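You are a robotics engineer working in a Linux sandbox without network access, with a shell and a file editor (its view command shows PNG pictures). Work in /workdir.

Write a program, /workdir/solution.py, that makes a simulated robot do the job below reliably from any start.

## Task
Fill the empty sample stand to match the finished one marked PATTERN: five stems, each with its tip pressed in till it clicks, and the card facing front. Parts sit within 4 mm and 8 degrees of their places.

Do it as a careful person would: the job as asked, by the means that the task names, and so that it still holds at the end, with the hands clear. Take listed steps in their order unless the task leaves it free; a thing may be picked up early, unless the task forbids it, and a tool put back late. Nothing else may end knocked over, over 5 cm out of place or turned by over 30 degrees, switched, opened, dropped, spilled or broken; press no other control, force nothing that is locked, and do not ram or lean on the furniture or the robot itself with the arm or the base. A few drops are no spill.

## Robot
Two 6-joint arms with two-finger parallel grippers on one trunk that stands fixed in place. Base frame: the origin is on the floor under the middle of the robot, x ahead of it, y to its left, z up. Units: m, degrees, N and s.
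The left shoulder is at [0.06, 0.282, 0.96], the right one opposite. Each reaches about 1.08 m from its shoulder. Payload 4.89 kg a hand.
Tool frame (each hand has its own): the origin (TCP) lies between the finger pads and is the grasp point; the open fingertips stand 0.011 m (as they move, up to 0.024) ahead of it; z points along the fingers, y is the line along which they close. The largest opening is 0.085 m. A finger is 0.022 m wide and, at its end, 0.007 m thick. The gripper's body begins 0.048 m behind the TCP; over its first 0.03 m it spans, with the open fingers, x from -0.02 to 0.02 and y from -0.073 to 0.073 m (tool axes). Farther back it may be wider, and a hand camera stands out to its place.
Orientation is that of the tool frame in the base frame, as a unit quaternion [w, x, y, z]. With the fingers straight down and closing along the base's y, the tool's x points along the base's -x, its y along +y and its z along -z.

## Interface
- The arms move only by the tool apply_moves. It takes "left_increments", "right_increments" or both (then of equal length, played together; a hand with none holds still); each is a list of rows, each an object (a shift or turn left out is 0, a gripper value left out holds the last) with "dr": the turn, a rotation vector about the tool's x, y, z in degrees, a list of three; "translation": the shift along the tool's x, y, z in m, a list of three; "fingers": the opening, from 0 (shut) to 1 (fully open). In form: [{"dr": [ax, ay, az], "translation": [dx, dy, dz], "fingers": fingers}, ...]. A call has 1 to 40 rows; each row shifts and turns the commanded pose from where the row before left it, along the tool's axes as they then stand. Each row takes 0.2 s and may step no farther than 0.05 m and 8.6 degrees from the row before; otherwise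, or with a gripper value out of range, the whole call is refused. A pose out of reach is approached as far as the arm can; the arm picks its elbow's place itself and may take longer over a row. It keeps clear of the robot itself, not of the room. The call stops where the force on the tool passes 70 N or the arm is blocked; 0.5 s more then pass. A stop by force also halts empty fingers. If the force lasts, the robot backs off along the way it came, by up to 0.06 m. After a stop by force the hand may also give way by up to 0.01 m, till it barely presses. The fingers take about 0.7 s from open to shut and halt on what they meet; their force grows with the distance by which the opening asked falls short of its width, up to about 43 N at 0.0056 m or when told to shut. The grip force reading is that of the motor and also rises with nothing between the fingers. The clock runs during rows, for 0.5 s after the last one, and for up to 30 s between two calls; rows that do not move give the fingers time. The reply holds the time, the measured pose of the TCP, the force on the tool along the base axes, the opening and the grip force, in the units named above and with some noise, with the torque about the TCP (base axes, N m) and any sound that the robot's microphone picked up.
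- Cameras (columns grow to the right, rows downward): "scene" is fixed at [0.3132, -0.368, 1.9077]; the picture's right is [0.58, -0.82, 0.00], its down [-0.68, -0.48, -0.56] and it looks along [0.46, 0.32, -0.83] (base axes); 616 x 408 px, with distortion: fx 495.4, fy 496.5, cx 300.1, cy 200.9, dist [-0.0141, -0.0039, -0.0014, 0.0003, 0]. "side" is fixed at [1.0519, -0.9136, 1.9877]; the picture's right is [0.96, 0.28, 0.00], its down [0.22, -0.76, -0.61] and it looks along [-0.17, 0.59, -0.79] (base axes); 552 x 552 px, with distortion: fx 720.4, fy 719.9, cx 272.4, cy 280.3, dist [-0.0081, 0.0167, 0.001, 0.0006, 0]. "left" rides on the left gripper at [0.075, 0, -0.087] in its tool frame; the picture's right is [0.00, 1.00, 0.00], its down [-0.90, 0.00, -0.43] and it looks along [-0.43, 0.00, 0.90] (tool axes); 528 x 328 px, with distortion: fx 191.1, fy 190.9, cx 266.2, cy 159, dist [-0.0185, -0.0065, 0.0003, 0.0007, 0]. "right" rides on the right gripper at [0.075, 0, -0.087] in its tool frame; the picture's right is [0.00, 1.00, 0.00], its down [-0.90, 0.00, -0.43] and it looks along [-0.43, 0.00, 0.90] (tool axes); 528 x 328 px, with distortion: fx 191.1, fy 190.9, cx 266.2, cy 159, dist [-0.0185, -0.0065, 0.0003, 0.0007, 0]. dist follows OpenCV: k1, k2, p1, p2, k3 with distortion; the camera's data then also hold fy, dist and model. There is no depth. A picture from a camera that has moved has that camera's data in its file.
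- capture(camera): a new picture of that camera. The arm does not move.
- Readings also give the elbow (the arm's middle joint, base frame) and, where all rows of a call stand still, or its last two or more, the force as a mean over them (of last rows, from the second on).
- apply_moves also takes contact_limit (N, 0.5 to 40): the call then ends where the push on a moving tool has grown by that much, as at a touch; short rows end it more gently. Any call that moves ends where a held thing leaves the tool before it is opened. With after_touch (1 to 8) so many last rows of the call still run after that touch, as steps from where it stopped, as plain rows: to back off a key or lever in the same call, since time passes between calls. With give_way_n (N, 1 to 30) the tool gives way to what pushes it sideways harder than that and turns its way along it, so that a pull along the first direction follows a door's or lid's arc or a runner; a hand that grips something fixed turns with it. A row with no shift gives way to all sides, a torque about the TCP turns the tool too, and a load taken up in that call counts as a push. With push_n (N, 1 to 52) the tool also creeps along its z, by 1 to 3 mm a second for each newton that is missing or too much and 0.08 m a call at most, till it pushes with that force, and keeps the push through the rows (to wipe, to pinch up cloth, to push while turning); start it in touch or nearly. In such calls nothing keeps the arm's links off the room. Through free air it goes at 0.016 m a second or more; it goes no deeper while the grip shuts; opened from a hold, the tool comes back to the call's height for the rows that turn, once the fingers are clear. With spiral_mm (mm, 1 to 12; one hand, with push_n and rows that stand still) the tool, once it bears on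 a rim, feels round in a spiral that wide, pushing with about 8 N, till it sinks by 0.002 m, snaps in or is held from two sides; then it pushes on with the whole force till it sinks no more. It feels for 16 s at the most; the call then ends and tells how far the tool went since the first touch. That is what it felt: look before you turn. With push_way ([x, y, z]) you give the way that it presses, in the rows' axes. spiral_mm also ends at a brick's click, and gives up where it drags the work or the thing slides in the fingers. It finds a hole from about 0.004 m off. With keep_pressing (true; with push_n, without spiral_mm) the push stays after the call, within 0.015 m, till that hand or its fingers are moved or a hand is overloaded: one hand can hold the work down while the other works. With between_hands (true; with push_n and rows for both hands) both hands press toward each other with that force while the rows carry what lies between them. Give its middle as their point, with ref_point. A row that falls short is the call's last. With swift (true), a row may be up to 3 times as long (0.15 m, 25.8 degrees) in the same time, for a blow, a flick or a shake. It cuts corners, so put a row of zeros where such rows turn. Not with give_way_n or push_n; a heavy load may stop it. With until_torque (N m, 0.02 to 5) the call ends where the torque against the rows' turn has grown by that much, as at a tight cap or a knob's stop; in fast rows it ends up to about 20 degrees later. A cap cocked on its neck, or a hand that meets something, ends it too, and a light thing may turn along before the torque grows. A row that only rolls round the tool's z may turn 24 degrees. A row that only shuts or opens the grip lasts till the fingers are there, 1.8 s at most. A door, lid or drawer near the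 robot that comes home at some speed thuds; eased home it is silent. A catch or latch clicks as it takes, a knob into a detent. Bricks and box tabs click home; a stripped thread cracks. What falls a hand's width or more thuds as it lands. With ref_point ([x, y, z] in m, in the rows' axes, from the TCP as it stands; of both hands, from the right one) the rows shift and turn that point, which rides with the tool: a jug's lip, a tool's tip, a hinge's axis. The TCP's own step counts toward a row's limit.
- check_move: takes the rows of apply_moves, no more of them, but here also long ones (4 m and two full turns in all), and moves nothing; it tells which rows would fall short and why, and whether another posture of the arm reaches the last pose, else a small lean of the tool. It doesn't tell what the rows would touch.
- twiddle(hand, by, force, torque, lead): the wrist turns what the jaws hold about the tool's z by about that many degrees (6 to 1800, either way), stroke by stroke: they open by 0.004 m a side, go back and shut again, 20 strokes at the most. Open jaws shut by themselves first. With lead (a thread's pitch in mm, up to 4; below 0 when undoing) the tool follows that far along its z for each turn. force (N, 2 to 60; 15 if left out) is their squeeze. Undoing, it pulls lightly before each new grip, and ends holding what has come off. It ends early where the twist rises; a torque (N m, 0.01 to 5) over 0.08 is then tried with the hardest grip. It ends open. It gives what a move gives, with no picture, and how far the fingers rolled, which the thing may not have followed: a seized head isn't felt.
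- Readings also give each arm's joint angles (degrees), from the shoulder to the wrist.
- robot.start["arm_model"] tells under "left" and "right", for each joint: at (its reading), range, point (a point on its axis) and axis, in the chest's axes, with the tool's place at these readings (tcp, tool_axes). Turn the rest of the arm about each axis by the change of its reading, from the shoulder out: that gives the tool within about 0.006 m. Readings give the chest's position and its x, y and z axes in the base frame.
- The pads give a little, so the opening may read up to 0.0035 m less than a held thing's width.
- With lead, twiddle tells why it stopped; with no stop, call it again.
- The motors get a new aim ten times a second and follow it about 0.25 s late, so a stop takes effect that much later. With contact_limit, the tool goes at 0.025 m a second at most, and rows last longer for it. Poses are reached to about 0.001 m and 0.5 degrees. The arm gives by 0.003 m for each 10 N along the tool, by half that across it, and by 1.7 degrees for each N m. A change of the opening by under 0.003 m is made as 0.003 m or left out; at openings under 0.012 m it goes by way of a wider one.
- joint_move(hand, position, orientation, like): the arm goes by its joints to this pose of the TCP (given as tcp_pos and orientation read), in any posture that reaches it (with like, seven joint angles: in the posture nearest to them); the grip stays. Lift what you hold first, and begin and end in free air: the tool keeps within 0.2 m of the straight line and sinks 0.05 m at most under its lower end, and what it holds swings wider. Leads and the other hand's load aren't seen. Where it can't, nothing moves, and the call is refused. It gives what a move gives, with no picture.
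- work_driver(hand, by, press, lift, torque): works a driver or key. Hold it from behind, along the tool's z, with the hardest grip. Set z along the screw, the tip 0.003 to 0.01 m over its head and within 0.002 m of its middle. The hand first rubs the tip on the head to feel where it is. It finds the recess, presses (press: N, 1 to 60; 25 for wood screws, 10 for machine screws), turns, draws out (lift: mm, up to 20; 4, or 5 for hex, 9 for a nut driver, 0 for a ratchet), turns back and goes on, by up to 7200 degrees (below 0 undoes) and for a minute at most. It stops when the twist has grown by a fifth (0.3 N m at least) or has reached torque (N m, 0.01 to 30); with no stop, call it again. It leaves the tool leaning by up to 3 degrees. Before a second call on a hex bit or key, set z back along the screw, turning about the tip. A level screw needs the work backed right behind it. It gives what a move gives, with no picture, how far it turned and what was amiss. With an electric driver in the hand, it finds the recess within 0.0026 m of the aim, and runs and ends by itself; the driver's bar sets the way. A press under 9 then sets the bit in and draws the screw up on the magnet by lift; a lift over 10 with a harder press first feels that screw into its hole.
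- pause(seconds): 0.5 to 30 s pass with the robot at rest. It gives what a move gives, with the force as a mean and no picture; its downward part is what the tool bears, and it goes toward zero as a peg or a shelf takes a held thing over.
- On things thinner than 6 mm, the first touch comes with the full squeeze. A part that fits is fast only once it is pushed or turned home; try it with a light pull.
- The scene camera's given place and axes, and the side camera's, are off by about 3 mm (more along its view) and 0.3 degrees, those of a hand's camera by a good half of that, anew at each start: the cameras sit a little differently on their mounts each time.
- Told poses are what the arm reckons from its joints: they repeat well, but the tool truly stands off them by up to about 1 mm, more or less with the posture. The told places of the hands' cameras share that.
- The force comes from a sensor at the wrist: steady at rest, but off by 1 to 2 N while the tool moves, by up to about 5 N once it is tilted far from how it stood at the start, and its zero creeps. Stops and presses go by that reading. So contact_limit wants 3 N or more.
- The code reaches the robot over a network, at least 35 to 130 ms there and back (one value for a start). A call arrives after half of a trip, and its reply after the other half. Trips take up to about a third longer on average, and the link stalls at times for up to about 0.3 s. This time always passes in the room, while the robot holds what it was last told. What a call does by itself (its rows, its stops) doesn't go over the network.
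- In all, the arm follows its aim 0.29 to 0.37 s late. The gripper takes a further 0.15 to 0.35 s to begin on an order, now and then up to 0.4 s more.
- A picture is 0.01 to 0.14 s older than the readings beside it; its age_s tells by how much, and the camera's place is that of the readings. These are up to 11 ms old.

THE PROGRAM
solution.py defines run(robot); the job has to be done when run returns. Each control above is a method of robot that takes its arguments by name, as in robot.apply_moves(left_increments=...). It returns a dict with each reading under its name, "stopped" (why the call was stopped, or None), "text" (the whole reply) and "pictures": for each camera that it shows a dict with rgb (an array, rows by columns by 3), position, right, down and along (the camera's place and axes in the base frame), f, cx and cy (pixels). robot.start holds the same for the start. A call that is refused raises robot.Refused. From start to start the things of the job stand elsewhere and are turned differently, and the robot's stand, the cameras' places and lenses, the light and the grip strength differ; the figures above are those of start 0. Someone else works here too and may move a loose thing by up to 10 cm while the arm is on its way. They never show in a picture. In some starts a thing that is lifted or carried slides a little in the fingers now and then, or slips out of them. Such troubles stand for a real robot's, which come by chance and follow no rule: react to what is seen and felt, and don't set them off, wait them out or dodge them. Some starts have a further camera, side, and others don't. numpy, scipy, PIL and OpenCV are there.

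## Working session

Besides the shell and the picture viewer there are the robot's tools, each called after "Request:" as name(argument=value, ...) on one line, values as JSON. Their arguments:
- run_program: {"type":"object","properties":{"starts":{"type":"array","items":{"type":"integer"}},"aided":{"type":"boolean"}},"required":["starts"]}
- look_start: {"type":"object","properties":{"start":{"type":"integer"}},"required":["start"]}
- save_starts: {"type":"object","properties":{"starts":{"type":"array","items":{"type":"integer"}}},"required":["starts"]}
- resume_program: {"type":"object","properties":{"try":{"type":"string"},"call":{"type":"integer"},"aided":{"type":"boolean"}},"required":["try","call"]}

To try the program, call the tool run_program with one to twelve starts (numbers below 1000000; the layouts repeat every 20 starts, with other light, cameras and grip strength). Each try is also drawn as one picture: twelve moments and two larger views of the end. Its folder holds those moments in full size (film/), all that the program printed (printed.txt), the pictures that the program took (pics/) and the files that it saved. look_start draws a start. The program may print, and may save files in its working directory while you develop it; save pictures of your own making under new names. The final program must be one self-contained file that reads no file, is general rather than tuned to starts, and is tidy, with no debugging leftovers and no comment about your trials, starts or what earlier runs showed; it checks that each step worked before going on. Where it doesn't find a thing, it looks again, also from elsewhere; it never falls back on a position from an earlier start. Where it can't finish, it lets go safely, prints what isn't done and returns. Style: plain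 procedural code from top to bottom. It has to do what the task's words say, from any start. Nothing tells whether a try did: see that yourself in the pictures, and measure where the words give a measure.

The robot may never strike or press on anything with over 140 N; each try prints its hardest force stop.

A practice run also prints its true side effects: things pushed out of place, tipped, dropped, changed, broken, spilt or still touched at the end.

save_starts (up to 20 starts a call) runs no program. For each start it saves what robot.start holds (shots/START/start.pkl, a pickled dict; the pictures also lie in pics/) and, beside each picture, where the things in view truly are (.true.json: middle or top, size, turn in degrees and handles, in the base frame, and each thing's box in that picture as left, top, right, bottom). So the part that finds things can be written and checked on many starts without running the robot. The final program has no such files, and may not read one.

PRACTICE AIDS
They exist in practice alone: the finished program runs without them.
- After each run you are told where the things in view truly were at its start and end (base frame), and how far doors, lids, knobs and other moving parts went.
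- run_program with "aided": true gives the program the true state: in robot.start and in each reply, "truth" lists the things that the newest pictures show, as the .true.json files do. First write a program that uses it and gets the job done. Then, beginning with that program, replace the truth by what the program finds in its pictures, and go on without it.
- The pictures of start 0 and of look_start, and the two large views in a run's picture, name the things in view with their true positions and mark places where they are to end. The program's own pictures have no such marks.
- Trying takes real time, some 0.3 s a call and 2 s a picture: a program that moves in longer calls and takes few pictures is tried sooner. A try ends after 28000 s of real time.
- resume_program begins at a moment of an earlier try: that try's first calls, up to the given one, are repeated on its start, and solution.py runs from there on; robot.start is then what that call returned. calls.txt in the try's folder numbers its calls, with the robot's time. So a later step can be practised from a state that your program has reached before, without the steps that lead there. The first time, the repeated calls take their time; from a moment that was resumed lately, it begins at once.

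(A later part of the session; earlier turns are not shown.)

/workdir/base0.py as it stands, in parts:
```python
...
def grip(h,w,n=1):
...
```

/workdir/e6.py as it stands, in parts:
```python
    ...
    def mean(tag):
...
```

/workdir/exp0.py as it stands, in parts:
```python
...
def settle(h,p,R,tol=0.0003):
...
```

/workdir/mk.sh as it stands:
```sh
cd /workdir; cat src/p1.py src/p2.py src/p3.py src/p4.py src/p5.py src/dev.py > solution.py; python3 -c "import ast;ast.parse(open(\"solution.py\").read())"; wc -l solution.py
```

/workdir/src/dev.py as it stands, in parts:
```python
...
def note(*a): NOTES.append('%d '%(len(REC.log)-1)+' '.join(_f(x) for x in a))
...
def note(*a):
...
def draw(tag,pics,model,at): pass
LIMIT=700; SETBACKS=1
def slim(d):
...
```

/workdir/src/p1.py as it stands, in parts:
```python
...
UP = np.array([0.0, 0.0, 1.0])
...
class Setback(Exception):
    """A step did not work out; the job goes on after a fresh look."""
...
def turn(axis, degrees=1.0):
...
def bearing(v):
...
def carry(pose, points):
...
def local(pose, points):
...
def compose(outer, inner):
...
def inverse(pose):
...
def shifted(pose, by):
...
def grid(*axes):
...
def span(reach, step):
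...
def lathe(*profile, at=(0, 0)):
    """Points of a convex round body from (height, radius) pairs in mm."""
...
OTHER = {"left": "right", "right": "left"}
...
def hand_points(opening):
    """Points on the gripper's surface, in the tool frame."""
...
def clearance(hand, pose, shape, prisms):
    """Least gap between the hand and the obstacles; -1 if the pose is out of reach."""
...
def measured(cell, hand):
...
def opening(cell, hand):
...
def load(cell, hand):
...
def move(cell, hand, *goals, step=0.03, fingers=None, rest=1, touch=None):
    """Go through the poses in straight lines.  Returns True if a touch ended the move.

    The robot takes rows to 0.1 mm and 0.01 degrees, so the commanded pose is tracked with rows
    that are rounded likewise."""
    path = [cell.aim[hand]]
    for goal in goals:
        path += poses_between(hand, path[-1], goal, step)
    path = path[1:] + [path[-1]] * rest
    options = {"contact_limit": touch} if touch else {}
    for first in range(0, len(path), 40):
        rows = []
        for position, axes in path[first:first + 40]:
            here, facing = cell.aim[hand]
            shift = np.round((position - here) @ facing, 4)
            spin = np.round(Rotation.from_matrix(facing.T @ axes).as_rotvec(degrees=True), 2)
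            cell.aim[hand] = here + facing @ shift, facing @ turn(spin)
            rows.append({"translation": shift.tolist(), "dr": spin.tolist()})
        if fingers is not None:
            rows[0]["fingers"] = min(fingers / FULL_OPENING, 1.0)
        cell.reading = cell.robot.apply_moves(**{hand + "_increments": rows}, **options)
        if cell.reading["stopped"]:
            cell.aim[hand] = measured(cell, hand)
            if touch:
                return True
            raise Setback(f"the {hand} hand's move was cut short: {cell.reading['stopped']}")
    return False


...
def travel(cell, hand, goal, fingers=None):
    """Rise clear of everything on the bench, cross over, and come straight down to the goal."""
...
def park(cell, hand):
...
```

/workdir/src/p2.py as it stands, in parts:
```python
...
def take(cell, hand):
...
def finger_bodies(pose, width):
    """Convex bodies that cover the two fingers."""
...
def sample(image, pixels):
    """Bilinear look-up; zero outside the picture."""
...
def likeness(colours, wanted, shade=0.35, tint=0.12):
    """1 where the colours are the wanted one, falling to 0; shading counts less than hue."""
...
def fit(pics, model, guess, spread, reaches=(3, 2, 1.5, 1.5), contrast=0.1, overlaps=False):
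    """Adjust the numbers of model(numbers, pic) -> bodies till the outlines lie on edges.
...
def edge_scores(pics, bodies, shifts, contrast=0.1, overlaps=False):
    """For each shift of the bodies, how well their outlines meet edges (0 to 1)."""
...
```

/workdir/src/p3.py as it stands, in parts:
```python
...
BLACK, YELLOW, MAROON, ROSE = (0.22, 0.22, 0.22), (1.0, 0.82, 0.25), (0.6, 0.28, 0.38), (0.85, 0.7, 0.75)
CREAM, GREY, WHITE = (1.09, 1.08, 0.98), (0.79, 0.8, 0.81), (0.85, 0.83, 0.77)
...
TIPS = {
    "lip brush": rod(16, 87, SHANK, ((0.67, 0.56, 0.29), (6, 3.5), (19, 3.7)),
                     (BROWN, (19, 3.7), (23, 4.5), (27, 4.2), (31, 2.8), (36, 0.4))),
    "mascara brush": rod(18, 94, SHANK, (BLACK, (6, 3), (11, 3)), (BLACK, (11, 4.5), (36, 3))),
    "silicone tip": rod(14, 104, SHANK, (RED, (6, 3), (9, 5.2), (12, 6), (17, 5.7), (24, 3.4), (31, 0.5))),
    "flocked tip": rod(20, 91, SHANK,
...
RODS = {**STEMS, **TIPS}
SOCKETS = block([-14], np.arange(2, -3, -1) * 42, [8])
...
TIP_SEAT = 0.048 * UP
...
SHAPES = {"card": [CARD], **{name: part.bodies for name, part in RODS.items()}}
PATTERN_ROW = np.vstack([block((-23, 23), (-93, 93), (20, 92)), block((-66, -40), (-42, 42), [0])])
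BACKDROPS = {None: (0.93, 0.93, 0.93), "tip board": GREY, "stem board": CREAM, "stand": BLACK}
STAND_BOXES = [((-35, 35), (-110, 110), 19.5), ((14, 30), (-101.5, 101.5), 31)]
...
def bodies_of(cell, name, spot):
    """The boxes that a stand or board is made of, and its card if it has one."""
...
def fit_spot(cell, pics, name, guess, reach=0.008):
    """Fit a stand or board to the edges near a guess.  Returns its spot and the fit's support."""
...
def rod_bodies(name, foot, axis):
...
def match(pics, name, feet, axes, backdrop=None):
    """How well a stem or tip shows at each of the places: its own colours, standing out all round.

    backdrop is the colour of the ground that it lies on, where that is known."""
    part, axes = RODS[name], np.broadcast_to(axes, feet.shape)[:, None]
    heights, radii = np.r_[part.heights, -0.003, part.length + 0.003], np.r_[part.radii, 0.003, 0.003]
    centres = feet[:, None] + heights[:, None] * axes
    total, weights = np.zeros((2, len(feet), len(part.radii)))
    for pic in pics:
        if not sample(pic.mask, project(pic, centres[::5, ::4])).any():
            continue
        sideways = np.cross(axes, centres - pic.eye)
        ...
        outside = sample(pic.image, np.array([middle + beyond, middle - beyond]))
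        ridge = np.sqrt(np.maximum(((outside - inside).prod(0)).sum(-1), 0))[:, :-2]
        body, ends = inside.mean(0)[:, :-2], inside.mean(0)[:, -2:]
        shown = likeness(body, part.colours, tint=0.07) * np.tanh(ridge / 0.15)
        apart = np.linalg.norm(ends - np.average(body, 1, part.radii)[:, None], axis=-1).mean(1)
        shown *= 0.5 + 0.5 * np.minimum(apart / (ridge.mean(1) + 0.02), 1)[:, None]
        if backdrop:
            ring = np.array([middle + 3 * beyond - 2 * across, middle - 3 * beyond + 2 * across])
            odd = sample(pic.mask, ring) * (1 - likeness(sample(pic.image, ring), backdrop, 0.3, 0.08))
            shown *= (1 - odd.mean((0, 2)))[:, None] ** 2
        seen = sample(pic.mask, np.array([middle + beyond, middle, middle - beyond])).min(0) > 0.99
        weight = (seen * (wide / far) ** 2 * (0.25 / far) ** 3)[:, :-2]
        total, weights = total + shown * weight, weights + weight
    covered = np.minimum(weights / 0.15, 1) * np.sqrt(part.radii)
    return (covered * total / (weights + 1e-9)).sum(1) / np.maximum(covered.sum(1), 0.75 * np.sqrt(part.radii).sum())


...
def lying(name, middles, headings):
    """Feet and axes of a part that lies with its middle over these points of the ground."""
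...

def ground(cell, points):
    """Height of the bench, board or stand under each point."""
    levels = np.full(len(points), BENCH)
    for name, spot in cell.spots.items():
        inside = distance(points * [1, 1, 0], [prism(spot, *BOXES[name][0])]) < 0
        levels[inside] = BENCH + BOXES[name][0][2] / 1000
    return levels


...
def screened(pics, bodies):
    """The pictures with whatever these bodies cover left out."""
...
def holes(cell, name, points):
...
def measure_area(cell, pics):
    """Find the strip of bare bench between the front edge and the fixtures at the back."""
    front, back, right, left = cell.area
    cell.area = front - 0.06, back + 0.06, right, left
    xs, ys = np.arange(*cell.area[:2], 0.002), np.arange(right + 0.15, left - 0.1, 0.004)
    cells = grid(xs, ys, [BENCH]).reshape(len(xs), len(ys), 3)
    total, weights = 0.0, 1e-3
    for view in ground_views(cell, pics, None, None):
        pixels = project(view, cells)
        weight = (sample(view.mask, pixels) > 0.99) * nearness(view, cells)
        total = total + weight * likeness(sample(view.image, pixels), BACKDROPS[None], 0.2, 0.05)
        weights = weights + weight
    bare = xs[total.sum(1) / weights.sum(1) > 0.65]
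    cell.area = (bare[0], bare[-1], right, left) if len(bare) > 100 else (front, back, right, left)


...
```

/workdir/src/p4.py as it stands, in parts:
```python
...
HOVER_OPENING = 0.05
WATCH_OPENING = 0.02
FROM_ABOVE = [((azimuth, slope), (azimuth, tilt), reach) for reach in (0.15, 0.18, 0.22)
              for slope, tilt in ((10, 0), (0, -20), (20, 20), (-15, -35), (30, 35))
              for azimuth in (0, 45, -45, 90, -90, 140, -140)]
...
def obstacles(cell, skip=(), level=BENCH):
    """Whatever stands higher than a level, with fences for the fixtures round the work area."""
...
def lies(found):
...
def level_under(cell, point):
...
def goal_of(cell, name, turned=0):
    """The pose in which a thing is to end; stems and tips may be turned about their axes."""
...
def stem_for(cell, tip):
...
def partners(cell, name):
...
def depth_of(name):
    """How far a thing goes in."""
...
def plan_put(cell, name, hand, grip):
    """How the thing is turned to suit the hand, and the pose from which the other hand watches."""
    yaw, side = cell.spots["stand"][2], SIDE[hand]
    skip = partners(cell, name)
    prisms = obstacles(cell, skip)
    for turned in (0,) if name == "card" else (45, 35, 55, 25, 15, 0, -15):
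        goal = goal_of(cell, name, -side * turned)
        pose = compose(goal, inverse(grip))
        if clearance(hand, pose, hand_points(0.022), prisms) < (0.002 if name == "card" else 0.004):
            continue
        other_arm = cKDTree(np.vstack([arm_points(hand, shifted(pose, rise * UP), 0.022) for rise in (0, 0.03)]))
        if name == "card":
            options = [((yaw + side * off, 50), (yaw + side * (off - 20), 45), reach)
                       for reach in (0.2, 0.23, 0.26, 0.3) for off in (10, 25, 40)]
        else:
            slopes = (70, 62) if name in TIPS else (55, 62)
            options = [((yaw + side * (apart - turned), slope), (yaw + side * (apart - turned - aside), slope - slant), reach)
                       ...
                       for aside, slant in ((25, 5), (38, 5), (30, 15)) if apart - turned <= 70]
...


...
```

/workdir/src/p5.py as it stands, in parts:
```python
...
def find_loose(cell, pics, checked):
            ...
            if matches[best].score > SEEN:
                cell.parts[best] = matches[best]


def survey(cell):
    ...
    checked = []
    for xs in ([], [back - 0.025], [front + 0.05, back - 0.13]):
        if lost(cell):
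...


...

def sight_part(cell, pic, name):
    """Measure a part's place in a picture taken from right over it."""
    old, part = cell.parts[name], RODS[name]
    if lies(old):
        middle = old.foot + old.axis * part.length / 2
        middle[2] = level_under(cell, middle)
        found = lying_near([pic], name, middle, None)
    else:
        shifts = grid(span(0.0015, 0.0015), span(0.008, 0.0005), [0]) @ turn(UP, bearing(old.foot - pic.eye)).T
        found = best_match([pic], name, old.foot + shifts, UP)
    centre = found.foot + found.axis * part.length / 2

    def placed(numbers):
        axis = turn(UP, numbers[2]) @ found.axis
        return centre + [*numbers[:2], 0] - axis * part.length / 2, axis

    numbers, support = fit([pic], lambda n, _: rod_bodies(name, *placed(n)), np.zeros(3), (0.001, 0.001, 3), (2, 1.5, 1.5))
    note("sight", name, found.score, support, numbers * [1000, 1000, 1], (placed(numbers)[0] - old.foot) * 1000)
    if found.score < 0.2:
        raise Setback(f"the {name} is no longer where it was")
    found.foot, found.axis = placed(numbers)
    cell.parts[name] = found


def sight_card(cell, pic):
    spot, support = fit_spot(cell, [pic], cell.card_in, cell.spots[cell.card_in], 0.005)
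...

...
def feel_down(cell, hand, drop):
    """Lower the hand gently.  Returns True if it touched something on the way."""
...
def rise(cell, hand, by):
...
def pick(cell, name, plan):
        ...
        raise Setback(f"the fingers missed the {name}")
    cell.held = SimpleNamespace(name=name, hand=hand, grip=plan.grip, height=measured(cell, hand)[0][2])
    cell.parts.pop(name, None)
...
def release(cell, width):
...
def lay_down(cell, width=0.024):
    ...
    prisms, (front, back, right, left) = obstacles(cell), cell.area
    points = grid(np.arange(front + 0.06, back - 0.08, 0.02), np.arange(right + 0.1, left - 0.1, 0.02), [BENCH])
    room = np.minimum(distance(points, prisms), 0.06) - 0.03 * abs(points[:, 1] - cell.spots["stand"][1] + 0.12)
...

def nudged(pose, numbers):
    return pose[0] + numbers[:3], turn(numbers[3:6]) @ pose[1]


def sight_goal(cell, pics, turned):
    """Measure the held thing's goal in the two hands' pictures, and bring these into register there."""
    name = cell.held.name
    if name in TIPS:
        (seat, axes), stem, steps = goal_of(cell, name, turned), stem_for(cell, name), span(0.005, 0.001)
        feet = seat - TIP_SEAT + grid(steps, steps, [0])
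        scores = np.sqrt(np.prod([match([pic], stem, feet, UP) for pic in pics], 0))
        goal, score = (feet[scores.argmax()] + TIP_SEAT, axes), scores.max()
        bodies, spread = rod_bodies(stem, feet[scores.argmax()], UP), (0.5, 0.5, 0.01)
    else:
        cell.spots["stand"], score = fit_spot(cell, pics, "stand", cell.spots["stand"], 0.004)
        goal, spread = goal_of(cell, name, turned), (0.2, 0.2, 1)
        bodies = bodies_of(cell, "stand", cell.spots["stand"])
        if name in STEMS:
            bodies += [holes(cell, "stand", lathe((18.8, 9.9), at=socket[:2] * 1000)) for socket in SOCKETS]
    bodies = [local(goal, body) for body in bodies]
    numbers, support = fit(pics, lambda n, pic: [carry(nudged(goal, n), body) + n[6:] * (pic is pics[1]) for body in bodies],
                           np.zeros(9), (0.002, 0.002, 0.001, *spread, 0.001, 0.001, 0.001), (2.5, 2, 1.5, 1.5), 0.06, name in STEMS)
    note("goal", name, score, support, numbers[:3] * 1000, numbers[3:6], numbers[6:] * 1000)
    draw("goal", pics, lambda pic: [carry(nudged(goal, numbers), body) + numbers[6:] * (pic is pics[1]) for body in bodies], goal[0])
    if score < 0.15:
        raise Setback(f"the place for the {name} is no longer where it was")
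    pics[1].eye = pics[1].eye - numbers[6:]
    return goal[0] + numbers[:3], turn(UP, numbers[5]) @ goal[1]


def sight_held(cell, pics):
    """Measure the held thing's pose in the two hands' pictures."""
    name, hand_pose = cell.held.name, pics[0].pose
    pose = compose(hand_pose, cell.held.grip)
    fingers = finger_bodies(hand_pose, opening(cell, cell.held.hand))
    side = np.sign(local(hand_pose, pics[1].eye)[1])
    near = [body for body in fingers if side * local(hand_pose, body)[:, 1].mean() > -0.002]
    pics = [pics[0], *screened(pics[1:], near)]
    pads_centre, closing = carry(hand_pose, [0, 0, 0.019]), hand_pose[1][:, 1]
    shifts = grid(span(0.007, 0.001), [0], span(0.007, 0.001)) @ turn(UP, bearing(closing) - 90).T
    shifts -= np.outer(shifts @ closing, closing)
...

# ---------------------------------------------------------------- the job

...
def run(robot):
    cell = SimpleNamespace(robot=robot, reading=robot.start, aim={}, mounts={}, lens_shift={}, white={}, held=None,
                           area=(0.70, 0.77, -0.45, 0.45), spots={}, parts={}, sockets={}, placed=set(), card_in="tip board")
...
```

```bash
cd /workdir && python3 - <<'E'
def sub(f,a,b):
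    s=open(f).read(); assert s.count(a)==1,(f,a,s.count(a)); open(f,'w').write(s.replace(a,b))
def between(f,a,b,new):
    s=open(f).read(); i=s.index(a); j=s.index(b,i); open(f,'w').write(s[:i]+new+s[j:])
# sounds are gathered over calls
sub('src/p1.py','''        if cell.reading["stopped"]:
''','''        cell.clicked |= "snap" in str(cell.reading.get("heard"))
        if cell.reading["stopped"]:
''')
# backdrops as lists, wider front
sub('src/p3.py','''BACKDROPS = {None: (0.93, 0.93, 0.93), "tip board": GREY, "stem board": CREAM, "stand": BLACK}''',
 '''MAT, WOOD = (0.93, 0.93, 0.93), (0.5, 0.37, 0.26)
BACKDROPS = {None: [MAT, WOOD], "tip board": [GREY], "stem board": [CREAM], "stand": [BLACK]}''')
sub('src/p3.py','''            odd = sample(pic.mask, ring) * (1 - likeness(sample(pic.image, ring), backdrop, 0.3, 0.08))
''','''            plain = np.max([likeness(sample(pic.image, ring), colour, 0.3, 0.08) for colour in backdrop], 0)
            odd = sample(pic.mask, ring) * (1 - plain)
''')
sub('src/p3.py','backdrop is the colour of the ground that it lies on, where that is known.','backdrop lists the colours of the ground that it lies on, where that is known.')
sub('src/p3.py','likeness(sample(view.image, pixels), BACKDROPS[None], 0.2, 0.05)','likeness(sample(view.image, pixels), MAT, 0.2, 0.05)')
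sub('src/p3.py','''    cell.area = (bare[0], bare[-1], right, left) if len(bare) > 100 else (front, back, right, left)''',
'''    cell.area = (bare[0] - 0.035, bare[-1], right, left) if len(bare) > 100 else (front - 0.035, back, right, left)''')
sub('src/p3.py','''def ground(cell, points):''','''def settle(pic, name, found, level):
    """Fit a lying part closely, trying it both ways round."""
    middle, options = np.r_[(found.foot + found.axis * RODS[name].length / 2)[:2], level], []

    def placed(numbers):
        feet, axes = lying(name, (middle + [*numbers[:2], 0])[None], np.array([numbers[2]]))
        return feet[0], axes[0]

    for facing in bearing(found.axis) + np.array([0, 180]):
        shifts = grid(span(0.009, 0.001), span(0.006, 0.001), [0]) @ turn(UP, facing).T
        angles = facing + span(12, 4)
        scores = [edge_scores([pic], rod_bodies(name, foot, axis), shifts) + match([pic], name, foot + shifts, axis)
                  for foot, axis in (placed([0, 0, angle]) for angle in angles)]
        i, j = np.unravel_index(np.argmax(scores), np.shape(scores))
        numbers, support = fit([pic], lambda n, _: rod_bodies(name, *placed(n)), [*shifts[j, :2], angles[i]],
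                               (0.001, 0.001, 3), (2, 1.5, 1.5))
        foot, axis = placed(numbers)
        sharp = edge_scores([pic], rod_bodies(name, foot, axis), np.zeros((1, 3)))[0] + support / 4
        options.append(SimpleNamespace(foot=foot, axis=axis, sharp=sharp, score=match([pic], name, foot[None], axis)[0]))
    note("settle", name, [(option.sharp, option.score) for option in options])
    return max(options, key=lambda option: option.sharp + option.score / 4)


def ground(cell, points):''')
sub('src/p4.py','for rise in (0, 0.03)]))','for rise in (0, RAISED / 2, RAISED)]))')
sub('src/p4.py','WATCH_OPENING = 0.02\n','WATCH_OPENING = 0.02\nRAISED = 0.045\n')
sub('src/p5.py','''                cell.parts[best] = matches[best]
''','''                cell.parts[best] = settle(pic, best, matches[best], point[2]) if lies(matches[best]) else matches[best]
''')
sub('src/p5.py','[front + 0.05, back - 0.13]','[front + 0.07, back - 0.13]')
sub('src/p5.py','np.arange(front + 0.06, back - 0.08, 0.02)','np.arange(front + 0.09, back - 0.08, 0.02)')
between('src/p5.py','def sight_part(','def sight_card(','''def sight_part(cell, pic, name):
    """Measure a part's place in a picture taken from close over it."""
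    old = cell.parts[name]
    if lies(old):
        level = level_under(cell, old.foot + old.axis * RODS[name].length / 2)
        found = settle(pic, name, old, level)
    else:
        steps = grid(span(0.003, 0.001), span(0.006, 0.0005), [0])
        shifts = steps @ turn(UP, bearing(old.foot - pic.eye)).T
        scores = match([pic], name, old.foot + shifts, UP)
        total = scores + edge_scores([pic], rod_bodies(name, old.foot, UP), shifts) - 20 * np.linalg.norm(steps, axis=1)
        shift, _ = fit([pic], lambda n, _: rod_bodies(name, old.foot + [*n, 0], UP), shifts[total.argmax(), :2],
                       (0.001, 0.001), (2, 1.5, 1.5))
        found = SimpleNamespace(foot=old.foot + [*shift, 0], axis=UP, score=scores[total.argmax()])
    note("sight", name, found.score, (found.foot - old.foot) * 1000)
    draw("sight", [pic], lambda pic: rod_bodies(name, found.foot, found.axis), found.foot)
    if found.score < 0.2:
        raise Setback(f"the {name} is no longer where it was")
    cell.parts[name] = found


''')
sub('src/p5.py','grip=plan.grip, height=measured(cell, hand)[0][2])','grip=plan.grip, planned=plan.grip)')
between('src/p5.py','def nudged(','# ---------------------------------------------------------------- the job','''def nudged(pose, numbers):
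    return pose[0] + numbers[:3], turn(numbers[3:6]) @ pose[1]


def sight_goal(cell, pics, turned):
    """Measure the held thing's goal in the two hands' pictures.

    Returns it, and the shift that brings the watching camera into register with the holder's."""
    name = cell.held.name
    if name in TIPS:
        stem, steps = stem_for(cell, name), span(0.005, 0.001)
        seat, axes = goal_of(cell, name, turned)
        shifts = grid(steps, steps, [0])
        colours = np.mean([match([pic], stem, seat - TIP_SEAT + shifts, UP) for pic in pics], 0)
        best = np.argmax(colours + edge_scores(pics, rod_bodies(stem, seat - TIP_SEAT, UP), shifts))
        goal, score, spread = (seat + shifts[best], axes), colours[best], (0.5, 0.5, 0.01)
        bodies = rod_bodies(stem, goal[0] - TIP_SEAT, UP)
    else:
        cell.spots["stand"], score = fit_spot(cell, pics, "stand", cell.spots["stand"], 0.004)
        goal, spread = goal_of(cell, name, turned), (0.2, 0.2, 0.5)
        bodies = bodies_of(cell, "stand", cell.spots["stand"])
        if name in STEMS:
            bodies = [holes(cell, "stand", lathe((18.8, 9.9), at=SOCKETS[cell.sockets[stem], :2] * 1000))
                      for stem in STEMS if stem not in cell.placed and abs(cell.sockets[stem] - cell.sockets[name]) < 2]
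    bodies = [local(goal, body) for body in bodies]

    def model(numbers, pic):
        return [carry(nudged(goal, numbers), body) + numbers[6:] * (pic is pics[1]) for body in bodies]

    numbers, support = fit(pics, model, np.zeros(9), (0.002, 0.002, 0.001, *spread, 0.001, 0.001, 0.001),
                           (3, 2, 1.5, 1.5), 0.04)
    note("goal", name, score, support, numbers[:3] * 1000, numbers[3:6], numbers[6:] * 1000)
    draw("goal", pics, lambda pic: model(numbers, pic), goal[0])
    if score < 0.15:
        raise Setback(f"the place for the {name} is no longer where it was")
    return (goal[0] + numbers[:3], turn(UP, numbers[5]) @ goal[1]), numbers[6:]


def sight_held(cell, views):
    """Measure the held thing's pose in the hand.  Returns how far that moves its foot."""
    name, planned, pads_centre = cell.held.name, cell.held.planned, np.array([0, 0, 0.019])
    shifts = grid(span(0.007, 0.001), [0], span(0.007, 0.001))
    trials = []
    for angle in span(20, 4):
        swung = turn([0, 1, 0], angle)
        trial = pads_centre + swung @ (planned[0] - pads_centre), swung @ planned[1]
        scores = 0.0
        for view in views:
            pose, moves = compose(view.holder, trial), shifts @ view.holder[1].T
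            scores = scores + edge_scores([view], [carry(pose, body) for body in SHAPES[name]], moves) / len(views)
        scores -= 12 * np.linalg.norm(shifts, axis=1) + 0.004 * abs(angle)
        trials.append((scores.max(), angle, shifted(trial, shifts[scores.argmax()])))
    score, angle, trial = max(trials)

    def model(numbers, view):
        return [carry(compose(view.holder, grip_for(numbers)), body) for body in SHAPES[name]]

    def grip_for(numbers):
        return compose(trial, (numbers[:3], turn(numbers[3:])))

    spread = (0.001, 0.001, 0.001, 2, 2, 1 if name == "card" else 0.01)
    numbers, support = fit(views, model, np.zeros(6), spread, (2.5, 2, 1.5, 1.5))
    old, cell.held.grip = cell.held.grip, grip_for(numbers)
    note("held", name, score, angle, support, local(planned, cell.held.grip[0]) * 1000,
         Rotation.from_matrix(planned[1].T @ cell.held.grip[1]).as_rotvec(degrees=True))
    draw("held", views[-2:], lambda view: model(numbers, view), carry(views[-1].holder, cell.held.grip[0]))
    return np.linalg.norm(cell.held.grip[0] - old[0])


def over_goal(cell, goal, gap):
    """The hand's pose that holds the thing so far above the mouth of its goal."""
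    return compose(shifted(goal, (depth_of(cell.held.name) + gap) * UP), inverse(cell.held.grip))


def hold_over(cell, goal, gap):
    name, hand, pose = cell.held.name, cell.held.hand, over_goal(cell, goal, gap)
    if clearance(hand, pose, hand_points(0.01), obstacles(cell, partners(cell, name))) < 0:
        raise Setback(f"the {name} has turned too far in the fingers")
    move(cell, hand, shifted(pose, 0.004 * UP), pose, step=0.015, rest=2)


def line_up(cell, turned):
    """Measure the goal while the hand is raised, then the held thing as it comes down.  Returns the goal."""
    name, hand = cell.held.name, cell.held.hand
    own, empty = take(cell, hand), take(cell, OTHER[hand])
    goal, register = sight_goal(cell, [own, empty], turned)
    own.holder, views = own.pose, [own]
    stem = rod_bodies(stem_for(cell, name), goal[0] - TIP_SEAT, UP) if name in TIPS else []
    for gap in (0.016, 0.008, 0.012, 0.008):
        hold_over(cell, goal, gap)
        own, other = take(cell, hand), take(cell, OTHER[hand])
        own.holder = other.holder = own.pose
        other.eye, other.empty = other.eye - register, empty
        side = np.sign(local(own.pose, other.eye)[1])
        near = [body for body in finger_bodies(own.pose, opening(cell, hand))
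                if side * local(own.pose, body)[:, 1].mean() > -0.002]
        views += screened([own], stem) + screened([other], stem + near)
        if sight_held(cell, views) < 0.0006 and len(views) > 3:
            break
    return goal


def above_goal(cell, goal):
    """How far the held thing still is above its goal."""
    return compose(measured(cell, cell.held.hand), cell.held.grip)[0][2] - goal[0][2]


def lower_in(cell, goal):
    """Lower the held stem or card.  Returns True if it went all the way in."""
    touched = feel_down(cell, cell.held.hand, above_goal(cell, goal) + 0.005)
    note("lower", touched, above_goal(cell, goal) * 1000)
    return touched and above_goal(cell, goal) < 0.004


def press_in(cell, goal):
    """Press the held tip down in small steps.  Returns True once it has clicked.

    A shank that has found the bore sinks as the push grows; one that stands on the rim does not."""
    hand, met, cell.clicked = cell.held.hand, None, False
    free = load(cell, hand)
    feel_down(cell, hand, above_goal(cell, goal) - 0.005)
    for _ in range(20):
        move(cell, hand, shifted(cell.aim[hand], -0.0012 * UP), rest=2)
        push, left = load(cell, hand) - free, above_goal(cell, goal)
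        note("press", push, left * 1000, cell.clicked)
        if cell.clicked:
            rise(cell, hand, max(0.0006 * push - 0.001, 0.001))
            return True
        if met is None and push > 2:
            met = left
        if left < 0 if met is None else push > (8 if met - left < 0.0012 else 24) or left < -0.005:
            break
    return False


PECKS = [[(0, 0), (1.3, 0), (-1.3, 0)], [(0, 0), (0.6, 1.2), (-0.6, -1.2), (-0.6, 1.2), (0.6, -1.2)],
         [(0, 0), (2.6, 0), (-2.6, 0), (3.9, 0), (-3.9, 0)]]


def put(cell):
    name, hand = cell.held.name, cell.held.hand
    plan = plan_put(cell, name, hand, cell.held.grip)
    if plan is None:
        raise Setback(f"the {name} can't be brought to its place as it is held")
    turned, view = plan
    park(cell, OTHER[hand])
    travel(cell, hand, over_goal(cell, goal_of(cell, name, turned), RAISED))
    travel(cell, OTHER[hand], view, WATCH_OPENING)
    for offsets in PECKS:
        goal = line_up(cell, turned)
        for offset in offsets:
            hold_over(cell, shifted(goal, goal[1] @ [*offset, 0] / 1000), 0.004)
            note("peck", offset)
            if press_in(cell, goal) if name in TIPS else lower_in(cell, goal):
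                release(cell, 0.022)
                cell.placed.add(name)
                if name == "card":
                    cell.card_in = "stand"
                else:
                    cell.parts[name] = SimpleNamespace(foot=goal[0], axis=UP)
                park(cell, OTHER[hand])
                return
            rise(cell, hand, depth_of(name) + 0.006 - above_goal(cell, goal))
        hold_over(cell, goal, RAISED)
    raise Setback(f"the {name} would not go in")


''')
sub('src/p5.py','white={}, held=None,','white={}, held=None, clicked=False,')
sub('src/dev.py','LIMIT=700; SETBACKS=1','LIMIT=900; SETBACKS=2')
E
sh mk.sh; cat t11.py | head -30
```

```text
1505 solution.py
from dv import *
import time,sys
exec(src('p1','p2','p3','p4'))
np.set_printoptions(precision=3,suppress=True,linewidth=200)
SP=pickle.load(open('v/spots.pkl','rb'))
def mk(s):
    T=tru(s)
    if s>=110:
        for n,k,d in logs(s,'015'):
            for a,b in things(d).items(): T.setdefault(a,b)
    st=lib0.load(s%20)[0]
    cell=SimpleNamespace(spots=SP[s],card_in='tip board',parts={},held=None,reading=st,mounts={})
    for h in SIDE:
        pose=measured(cell,h); raw=st['pictures'][h]
        cell.mounts[h]=local(pose,raw['position']),np.array([raw['right'],raw['down'],raw['along']])@pose[1]
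    back=round((cell.spots['tip board'][0]+0.04-0.006+0.012)/0.05)*0.05+0.006
    cell.area=(back-0.206,back+0.067,cell.spots['tip board'][1]-0.25,cell.spots['pattern'][1]+0.2)
    for n in RODS:
        x=T[TN.get(n,n)]; a=turn(UP,x['yaw']+90)@turn([0,1,0],x['tilt'])@UP
        if x['tilt']<20: a=UP
        cell.parts[n]=SimpleNamespace(foot=np.array(x['centre'])-a*RODS[n].length/2,axis=a,level=BENCH)
        cell.parts[n].level=ground(cell,cell.parts[n].foot[None])[0]
    cell.sockets={**dict(zip(STEMS,range(5))),**dict(zip(['mascara brush','silicone tip','flocked tip','steel ball tip','lip brush'],range(5)))}
    return cell
def desc(pose):
    l,a=lean_and_azimuth(pose[1]); t=-(turn(UP,-a)@l)[1]
    return '%d/%d'%(round(a),round(t))
if __name__=='__main__':
  for s in range(100,120):
    cell=mk(s); t=time.time(); out=[]
```

```bash
cd /workdir && python3 t11.py 2>&1 | cut -c1-260 | tail -22 | awk '{print}' | grep -c -i none; python3 t11.py 2>&1 | cut -c1-230 | head -4
```

```text
0
Traceback (most recent call last):
  File "/workdir/t11.py", line 37, in <module>
    if n[:2] in 'pi gr ma fl li ca'.split(): out.append('%s %s %s o%s/%d'%(n[:2],p.hand[0],desc(compose(g,inverse(p.grip))),desc(v),1000*np.linalg.norm(eye-g[0])))
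                                                                                                ~~~~~~~^^^^^^^^^^^^^^^^^^^
```

Request:
run_program(starts=[120,125,127,131,132,134,135,136], aided=true)

```text
start 120: the program ran to its end; ended at 660 s after 326 calls; force stops 0; side effects: head flock is still touched; picture: runs/020_start120/film.png
truly, at the start (base frame, m): empty sample stand middle [0.857, -0.108, 0.765], turned -82.0 degrees; header card middle [0.906, -0.38, 0.808], turned -90.0 degrees; pink sample stem middle [0.748, 0.11, 0.784], turned -94.0 degrees; white sample stem middle [0.758, 0.248, 0.784], turned -94.0 degrees; blue sample stem middle [0.744, 0.064, 0.784], turned -94.0 degrees; gold sample stem middle [0.755, 0.202, 0.784], turned -94.0 degrees; green sample stem middle [0.751, 0.156, 0.784], turned -94.0 degrees; mascara brush middle [0.938, -0.151, 0.754], turned 152.0 degrees; silicone tip middle [0.759, -0.403, 0.756], turned -20.0 degrees; large flocked tip middle [0.828, -0.464, 0.775], turned 118.0 degrees; steel ball tip middle [0.831, -0.38, 0.771], turned -90.0 degrees; lip brush middle [0.769, -0.099, 0.754], turned -172.0 degrees; stem board middle [0.751, 0.156, 0.756], turned -94.0 degrees; pattern stand middle [0.901, 0.186, 0.803], turned -89.0 degrees; tip board middle [0.866, -0.38, 0.765], turned -90.0 degrees; flocked tip middle [0.754, 0.507, 0.757], turned -71.0 degrees
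truly, at the end (base frame, m): empty sample stand middle [0.878, 0.133, 0.765], turned -74.0 degrees; header card middle [0.944, -0.08, 0.847], turned -112.0 degrees; pink sample stem middle [0.84, 0.209, 0.785], turned -119.0 degrees; white sample stem middle [0.852, 0.169, 0.785], turned -92.0 degrees; blue sample stem middle [0.864, 0.128, 0.785], turned -89.0 degrees; gold sample stem middle [0.876, 0.088, 0.785], turned -118.0 degrees; green sample stem middle [0.889, 0.051, 0.786], turned -89.0 degrees; mascara brush middle [0.84, 0.209, 0.824], turned -176.0 degrees; silicone tip middle [0.852, 0.169, 0.821], turned -111.0 degrees; large flocked tip middle [0.834, -0.121, 0.872], turned 94.0 degrees; steel ball tip middle [0.9, 0.041, 0.773], turned -58.0 degrees; lip brush middle [0.769, -0.099, 0.754], turned -172.0 degrees; tip board middle [0.891, -0.072, 0.82], turned -112.0 degrees; right press trigger middle [0.998, -0.027, 0.785], slid to -0.0 (shut 0.0, open 0.003); staking pin middle [1.035, 0.039, 0.796], slid to -0.0 (shut 0.0, open 0.006); stem board middle [0.751, 0.156, 0.756], turned -94.0 degrees
truly, parts that move: right press trigger slides from 0 (shut) to 3 (open) mm: -0 at the start, -0 to -0 on the way, -0 at the end; staking pin slides from 0 (shut) to 6 (open) mm: -0 at the start, -0 to -0 on the way, -0 at the end
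Setback: the right hand's move was cut short: stopped in row 18 (right hand): the held thing left the tool; the commanded pose is now the measured one
Setback: the place for the flocked tip is no longer where it was

start 125: the program ran to its end; ended at 755 s after 418 calls; force stops 0; side effects: none; picture: runs/020_start125/film.png
truly, at the start (base frame, m): empty sample stand middle [0.866, -0.124, 0.765], turned -86.0 degrees; header card middle [0.906, -0.38, 0.808], turned -90.0 degrees; pink sample stem middle [0.764, 0.067, 0.784], turned -76.0 degrees; white sample stem middle [0.73, 0.201, 0.784], turned -76.0 degrees; blue sample stem middle [0.775, 0.022, 0.784], turned -76.0 degrees; gold sample stem middle [0.741, 0.157, 0.784], turned -76.0 degrees; green sample stem middle [0.752, 0.112, 0.784], turned -76.0 degrees; mascara brush middle [0.922, -0.56, 0.754], turned -98.0 degrees; silicone tip middle [0.714, -0.433, 0.756], turned 129.0 degrees; lip brush middle [0.722, -0.32, 0.754], turned 119.0 degrees; tip board middle [0.866, -0.38, 0.765], turned -90.0 degrees; stem board middle [0.752, 0.112, 0.756], turned -76.0 degrees
truly, at the end (base frame, m): empty sample stand middle [0.87, -0.124, 0.765], turned -86.0 degrees; header card middle [0.892, -0.123, 0.813], turned -86.0 degrees; pink sample stem middle [0.85, -0.041, 0.785], turned -115.0 degrees; white sample stem middle [0.853, -0.083, 0.785], turned -85.0 degrees; blue sample stem middle [0.856, -0.125, 0.785], turned -25.0 degrees; gold sample stem middle [0.859, -0.167, 0.785], turned -83.0 degrees; green sample stem middle [0.862, -0.209, 0.785], turned -86.0 degrees; mascara brush middle [0.85, -0.041, 0.824], turned -153.0 degrees; silicone tip middle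 [0.853, -0.083, 0.821], turned -142.0 degrees; large flocked tip middle [0.856, -0.125, 0.822], turned -42.0 degrees; steel ball tip middle [0.859, -0.167, 0.819], turned -41.0 degrees; lip brush middle [0.861, -0.209, 0.824], turned -110.0 degrees; tip tray middle [0.795, 0.519, 0.757], turned 0.0 degrees; mobile phone middle [0.8, 0.6, 0.754], turned -87.0 degrees
truly, parts that move: right press trigger slides from 0 (shut) to 3 (open) mm: -0 at the start, -0 to -0 on the way, -0 at the end; staking pin slides from 0 (shut) to 6 (open) mm: -0 at the start, -0 to -0 on the way, -0 at the end
The stand matches the pattern.

start 127: the program ran to its end; ended at 742 s after 384 calls; force stops 0; side effects: none; picture: runs/020_start127/film.png
truly, at the start (base frame, m): empty sample stand middle [0.662, 0.104, 0.765], turned -90.0 degrees; header card middle [0.706, -0.18, 0.808], turned -90.0 degrees; pink sample stem middle [0.565, 0.296, 0.784], turned -90.0 degrees; white sample stem middle [0.565, 0.435, 0.784], turned -90.0 degrees; blue sample stem middle [0.565, 0.25, 0.784], turned -90.0 degrees; gold sample stem middle [0.565, 0.389, 0.784], turned -90.0 degrees; green sample stem middle [0.565, 0.342, 0.784], turned -90.0 degrees; mascara brush middle [0.607, -0.06, 0.754], turned 154.0 degrees; silicone tip middle [0.706, -0.372, 0.756], turned -125.0 degrees; large flocked tip middle [0.631, -0.222, 0.774], turned -90.0 degrees; steel ball tip middle [0.631, -0.18, 0.771], turned -90.0 degrees; lip brush middle [0.571, -0.291, 0.754], turned -88.0 degrees; stem board middle [0.565, 0.342, 0.756], turned -90.0 degrees; tip board middle [0.666, -0.18, 0.765], turned -90.0 degrees; pattern stand middle [0.688, 0.367, 0.803], turned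 -81.0 degrees; finished wand middle [0.847, -0.131, 0.763], turned 88.0 degrees
truly, at the end (base frame, m): empty sample stand middle [0.662, 0.104, 0.765], turned -90.0 degrees; header card middle [0.706, -0.18, 0.808], turned -90.0 degrees; pink sample stem middle [0.648, 0.188, 0.785], turned -134.0 degrees; white sample stem middle [0.648, 0.145, 0.785], turned -105.0 degrees; blue sample stem middle [0.648, 0.104, 0.785], turned -105.0 degrees; gold sample stem middle [0.648, 0.062, 0.785], turned -105.0 degrees; green sample stem middle [0.648, 0.02, 0.785], turned -105.0 degrees; mascara brush middle [0.648, 0.188, 0.824], turned 157.0 degrees; silicone tip middle [0.706, -0.372, 0.756], turned -125.0 degrees; large flocked tip middle [0.648, 0.103, 0.822], turned -45.0 degrees; steel ball tip middle [0.648, 0.062, 0.819], turned -45.0 degrees; lip brush middle [0.571, -0.291, 0.754], turned -88.0 degrees; tip board middle [0.666, -0.18, 0.765], turned -90.0 degrees; finished wand middle [0.847, -0.197, 0.763], turned 96.0 degrees; finished wand middle [0.847, -0.164, 0.763], turned 92.0 degrees; parts tray middle [0.85, -0.2, 0.767], turned -92.0 degrees
truly, parts that move: right press trigger slides from 0 (shut) to 3 (open) mm: -0 at the start, -0 to -0 on the way, -0 at the end; staking pin slides from 0 (shut) to 6 (open) mm: -0 at the start, -0 to -0 on the way, -0 at the end
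Setback: the mascara brush is no longer where it was
Setback: the lip brush could not be made out clearly

start 131: the program ran to its end; ended at 694 s after 361 calls; force stops 0; side effects: none; picture: runs/020_start131/film.png
truly, at the start (base frame, m): empty sample stand middle [0.884, 0.022, 0.765], turned -76.0 degrees; header card middle [0.899, -0.241, 0.808], turned -87.0 degrees; pink sample stem middle [0.761, 0.255, 0.784], turned -78.0 degrees; white sample stem middle [0.733, 0.391, 0.784], turned -78.0 degrees; blue sample stem middle [0.77, 0.21, 0.784], turned -78.0 degrees; gold sample stem middle [0.742, 0.345, 0.784], turned -78.0 degrees; green sample stem middle [0.751, 0.3, 0.784], turned -78.0 degrees; mascara brush middle [0.879, -0.45, 0.754], turned -137.0 degrees; silicone tip middle [0.828, -0.329, 0.773], turned -87.0 degrees; large flocked tip middle [0.826, -0.287, 0.774], turned -87.0 degrees; steel ball tip middle [0.824, -0.245, 0.771], turned -87.0 degrees; lip brush middle [0.754, -0.04, 0.754], turned -114.0 degrees; stem board middle [0.751, 0.3, 0.756], turned -78.0 degrees; tip board middle [0.859, -0.243, 0.765], turned -87.0 degrees; pattern stand middle [0.903, 0.331, 0.803], turned -85.0 degrees; tip tray middle [0.795, 0.669, 0.757], turned 0.0 degrees
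truly, at the end (base frame, m): empty sample stand middle [0.884, 0.022, 0.765], turned -76.0 degrees; header card middle [0.905, 0.027, 0.813], turned -76.0 degrees; pink sample stem middle [0.85, 0.1, 0.785], turned -109.0 degrees; white sample stem middle [0.86, 0.059, 0.785], turned -79.0 degrees; blue sample stem middle [0.87, 0.018, 0.785], turned -79.0 degrees; gold sample stem middle [0.88, -0.022, 0.785], turned -79.0 degrees; green sample stem middle [0.89, -0.063, 0.785], turned -79.0 degrees; mascara brush middle [0.85, 0.1, 0.824], turned 164.0 degrees; silicone tip middle [0.86, 0.059, 0.821], turned -57.0 degrees; large flocked tip middle [0.87, 0.018, 0.822], turned -28.0 degrees; steel ball tip middle [0.88, -0.022, 0.819], turned -28.0 degrees; lip brush middle [0.89, -0.063, 0.824], turned -119.0 degrees; stem board middle [0.751, 0.3, 0.756], turned -78.0 degrees
truly, parts that move: right press trigger slides from 0 (shut) to 3 (open) mm: -0 at the start, -0 to -0 on the way, -0 at the end; staking pin slides from 0 (shut) to 6 (open) mm: -0 at the start, -0 to -0 on the way, -0 at the end
The stand matches the pattern.

start 132: the program ran to its end; ended at 354 s after 164 calls; force stops 0; side effects: none; picture: runs/020_start132/film.png
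truly, at the start (base frame, m): empty sample stand middle [0.768, -0.098, 0.765], turned -97.0 degrees; header card middle [0.801, -0.341, 0.808], turned -83.0 degrees; pink sample stem middle [0.64, 0.172, 0.784], turned -113.0 degrees; white sample stem middle [0.695, 0.299, 0.784], turned -113.0 degrees; blue sample stem middle [0.622, 0.13, 0.784], turned -113.0 degrees; gold sample stem middle [0.677, 0.257, 0.784], turned -113.0 degrees; green sample stem middle [0.659, 0.214, 0.784], turned -113.0 degrees; mascara brush middle [0.704, 0.073, 0.754], turned 113.0 degrees; silicone tip middle [0.737, -0.434, 0.773], turned -83.0 degrees; large flocked tip middle [0.732, -0.392, 0.774], turned -83.0 degrees; steel ball tip middle [0.727, -0.35, 0.771], turned -83.0 degrees; lip brush middle [0.671, -0.101, 0.754], turned -127.0 degrees; stem board middle [0.659, 0.214, 0.756], turned -113.0 degrees; tip board middle [0.761, -0.346, 0.765], turned -83.0 degrees; pattern stand middle [0.809, 0.176, 0.803], turned -91.0 degrees; flocked tip middle [0.654, 0.557, 0.757], turned -71.0 degrees
truly, at the end (base frame, m): empty sample stand middle [0.768, -0.097, 0.765], turned -98.0 degrees; header card middle [0.801, -0.341, 0.808], turned -83.0 degrees; pink sample stem middle [0.766, -0.012, 0.785], turned -165.0 degrees; white sample stem middle [0.76, -0.054, 0.785], turned -135.0 degrees; blue sample stem middle [0.754, -0.096, 0.785], turned -135.0 degrees; gold sample stem middle [0.748, -0.137, 0.785], turned -135.0 degrees; green sample stem middle [0.628, 0.217, 0.771], turned -94.0 degrees; mascara brush middle [0.704, 0.073, 0.754], turned 113.0 degrees; silicone tip middle [0.737, -0.434, 0.773], turned -83.0 degrees; large flocked tip middle [0.732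, -0.392, 0.774], turned -83.0 degrees; steel ball tip middle [0.727, -0.35, 0.771], turned -83.0 degrees; lip brush middle [0.671, -0.101, 0.754], turned -127.0 degrees; stem board middle [0.659, 0.214, 0.756], turned -113.0 degrees; pattern stand middle [0.809, 0.176, 0.803], turned -91.0 degrees; flocked tip middle [0.654, 0.557, 0.757], turned -71.0 degrees; applicator wand middle [0.909, 0.386, 0.763], turned 179.0 degrees
truly, parts that move: right press trigger slides from 0 (shut) to 3 (open) mm: -0 at the start, -0 to -0 on the way, -0 at the end; staking pin slides from 0 (shut) to 6 (open) mm: -0 at the start, -0 to -0 on the way, -0 at the end
Setback: the left hand's move was cut short: stopped in row 4 (left hand): the held thing left the tool; the commanded pose is now the measured one
Setback: the fingers missed the green stem

start 134: the program ran to its end; ended at 658 s after 360 calls; force stops 0; side effects: none; picture: runs/020_start134/film.png
truly, at the start (base frame, m): empty sample stand middle [0.849, 0.088, 0.765], turned -78.0 degrees; header card middle [0.854, -0.173, 0.808], turned -99.0 degrees; pink sample stem middle [0.731, 0.299, 0.784], turned -90.0 degrees; white sample stem middle [0.731, 0.437, 0.784], turned -90.0 degrees; blue sample stem middle [0.731, 0.252, 0.784], turned -90.0 degrees; gold sample stem middle [0.731, 0.391, 0.784], turned -90.0 degrees; green sample stem middle [0.731, 0.345, 0.784], turned -90.0 degrees; mascara brush middle [0.694, -0.131, 0.754], turned 120.0 degrees; silicone tip middle [0.692, -0.326, 0.756], turned -19.0 degrees; large flocked tip middle [0.773, -0.202, 0.774], turned -99.0 degrees; steel ball tip middle [0.78, -0.161, 0.771], turned -99.0 degrees; lip brush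 middle [0.861, -0.343, 0.754], turned -120.0 degrees; stem board middle [0.731, 0.345, 0.756], turned -90.0 degrees; tip board middle [0.814, -0.167, 0.765], turned -99.0 degrees; pattern stand middle [0.852, 0.352, 0.803], turned -92.0 degrees; flocked tip middle [0.704, 0.707, 0.757], turned -71.0 degrees
truly, at the end (base frame, m): empty sample stand middle [0.849, 0.088, 0.765], turned -78.0 degrees; header card middle [0.874, 0.093, 0.813], turned -78.0 degrees; pink sample stem middle [0.818, 0.167, 0.785], turned -123.0 degrees; white sample stem middle [0.827, 0.127, 0.785], turned -93.0 degrees; blue sample stem middle [0.835, 0.085, 0.785], turned -93.0 degrees; gold sample stem middle [0.844, 0.044, 0.785], turned -92.0 degrees; green sample stem middle [0.854, 0.003, 0.785], turned -93.0 degrees; mascara brush middle [0.818, 0.167, 0.824], turned -101.0 degrees; silicone tip middle [0.827, 0.127, 0.821], turned -127.0 degrees; large flocked tip middle [0.835, 0.085, 0.822], turned -43.0 degrees; steel ball tip middle [0.844, 0.044, 0.819], turned -43.0 degrees; lip brush middle [0.854, 0.003, 0.824], turned -110.0 degrees; stem board middle [0.731, 0.345, 0.756], turned -90.0 degrees; flocked tip middle [0.704, 0.707, 0.757], turned -71.0 degrees; flocked tip middle [0.723, 0.696, 0.757], turned -97.0 degrees; flocked tip middle [0.714, 0.729, 0.757], turned -67.0 degrees
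truly, parts that move: right press trigger slides from 0 (shut) to 3 (open) mm: -0 at the start, -0 to -0 on the way, -0 at the end; staking pin slides from 0 (shut) to 6 (open) mm: -0 at the start, -0 to -0 on the way, -0 at the end
The stand matches the pattern.

start 135: the program ran to its end; ended at 824 s after 524 calls; force stops 0; side effects: head flock is still touched; picture: runs/020_start135/film.png
truly, at the start (base frame, m): empty sample stand middle [0.683, -0.081, 0.765], turned -100.0 degrees; header card middle [0.706, -0.33, 0.808], turned -90.0 degrees; pink sample stem middle [0.581, 0.149, 0.784], turned -90.0 degrees; white sample stem middle [0.581, 0.287, 0.784], turned -90.0 degrees; blue sample stem middle [0.581, 0.103, 0.784], turned -90.0 degrees; gold sample stem middle [0.581, 0.241, 0.784], turned -90.0 degrees; green sample stem middle [0.581, 0.195, 0.784], turned -90.0 degrees; mascara brush middle [0.509, -0.165, 0.754], turned 164.0 degrees; silicone tip middle [0.584, -0.5, 0.756], turned 88.0 degrees; large flocked tip middle [0.631, -0.372, 0.774], turned -90.0 degrees; steel ball tip middle [0.631, -0.33, 0.771], turned -90.0 degrees; lip brush middle [0.569, -0.349, 0.754], turned -154.0 degrees; stem board middle [0.581, 0.195, 0.756], turned -90.0 degrees; pattern stand middle [0.673, 0.184, 0.803], turned -90.0 degrees; tip board middle [0.666, -0.33, 0.765], turned -90.0 degrees; applicator wand middle [0.809, 0.386, 0.763], turned 179.0 degrees
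truly, at the end (base frame, m): empty sample stand middle [0.683, -0.081, 0.765], turned -100.0 degrees; header card middle [0.706, -0.33, 0.808], turned -90.0 degrees; pink sample stem middle [0.684, 0.004, 0.785], turned -145.0 degrees; white sample stem middle [0.677, -0.037, 0.785], turned -87.0 degrees; blue sample stem middle [0.669, -0.078, 0.785], turned -115.0 degrees; gold sample stem middle [0.662, -0.12, 0.785], turned -115.0 degrees; green sample stem middle [0.654, -0.161, 0.785], turned -116.0 degrees; mascara brush middle [0.684, 0.004, 0.824], turned -125.0 degrees; silicone tip middle [0.677, -0.037, 0.821], turned -151.0 degrees; large flocked tip middle [0.662, -0.084, 0.873], turned -33.0 degrees; steel ball tip middle [0.631, -0.33, 0.771], turned -90.0 degrees; lip brush middle [0.569, -0.349, 0.754], turned -154.0 degrees; right press trigger middle [0.798, 0.023, 0.785], slid to -0.0 (shut 0.0, open 0.003); staking pin middle [0.835, -0.044, 0.796], slid to -0.0 (shut 0.0, open 0.006); staking pin middle [0.835, 0.089, 0.796], slid to -0.0 (shut 0.0, open 0.006); pattern stand middle [0.673, 0.184, 0.803], turned -90.0 degrees
truly, parts that move: right press trigger slides from 0 (shut) to 3 (open) mm: -0 at the start, -0 to -0 on the way, -0 at the end; staking pin slides from 0 (shut) to 6 (open) mm: -0 at the start, -0 to -0 on the way, -0 at the end
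Setback: the flocked tip would not go in
Setback: the flocked tip would not go in

start 136: the program ran to its end; ended at 639 s after 369 calls; force stops 0; side effects: none; picture: runs/020_start136/film.png
truly, at the start (base frame, m): empty sample stand middle [0.798, -0.066, 0.765], turned -72.0 degrees; header card middle [0.856, -0.33, 0.808], turned -90.0 degrees; pink sample stem middle [0.717, 0.143, 0.784], turned -74.0 degrees; white sample stem middle [0.679, 0.276, 0.784], turned -74.0 degrees; blue sample stem middle [0.73, 0.099, 0.784], turned -74.0 degrees; gold sample stem middle [0.692, 0.232, 0.784], turned -74.0 degrees; green sample stem middle [0.705, 0.187, 0.784], turned -74.0 degrees; mascara brush middle [0.667, -0.291, 0.754], turned 169.0 degrees; silicone tip middle [0.718, -0.471, 0.756], turned 75.0 degrees; large flocked tip middle [0.781, -0.372, 0.774], turned -90.0 degrees; steel ball tip middle [0.781, -0.33, 0.771], turned -90.0 degrees; lip brush middle [0.693, -0.142, 0.754], turned 88.0 degrees; stem board middle [0.705, 0.187, 0.756], turned -74.0 degrees; tip board middle [0.816, -0.33, 0.765], turned -90.0 degrees; pattern stand middle [0.84, 0.19, 0.803], turned -84.0 degrees; finished wand middle [0.997, -0.347, 0.763], turned 96.0 degrees
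truly, at the end (base frame, m): empty sample stand middle [0.797, -0.065, 0.765], turned -72.0 degrees; header card middle [0.818, -0.057, 0.813], turned -72.0 degrees; pink sample stem middle [0.758, 0.01, 0.785], turned -98.0 degrees; white sample stem middle [0.771, -0.03, 0.785], turned -69.0 degrees; blue sample stem middle [0.784, -0.069, 0.785], turned -70.0 degrees; gold sample stem middle [0.798, -0.109, 0.785], turned -67.0 degrees; green sample stem middle [0.811, -0.149, 0.785], turned -69.0 degrees; mascara brush middle [0.758, 0.01, 0.824], turned -135.0 degrees; silicone tip middle [0.771, -0.03, 0.821], turned -131.0 degrees; large flocked tip middle [0.784, -0.069, 0.822], turned -26.0 degrees; steel ball tip middle [0.798, -0.109, 0.819], turned -26.0 degrees; lip brush middle [0.811, -0.149, 0.824], turned -102.0 degrees; tip tray middle [0.745, 0.569, 0.757], turned 0.0 degrees; flocked tip middle [0.746, 0.588, 0.757], turned 109.0 degrees; flocked tip middle [0.769, 0.58, 0.757], turned 152.0 degrees; mobile phone middle [0.75, 0.65, 0.754], turned -87.0 degrees
truly, parts that move: right press trigger slides from 0 (shut) to 3 (open) mm: -0 at the start, -0 to -0 on the way, -0 at the end; staking pin slides from 0 (shut) to 6 (open) mm: -0 at the start, -0 to -0 on the way, -0 at the end
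The stand matches the pattern.
```

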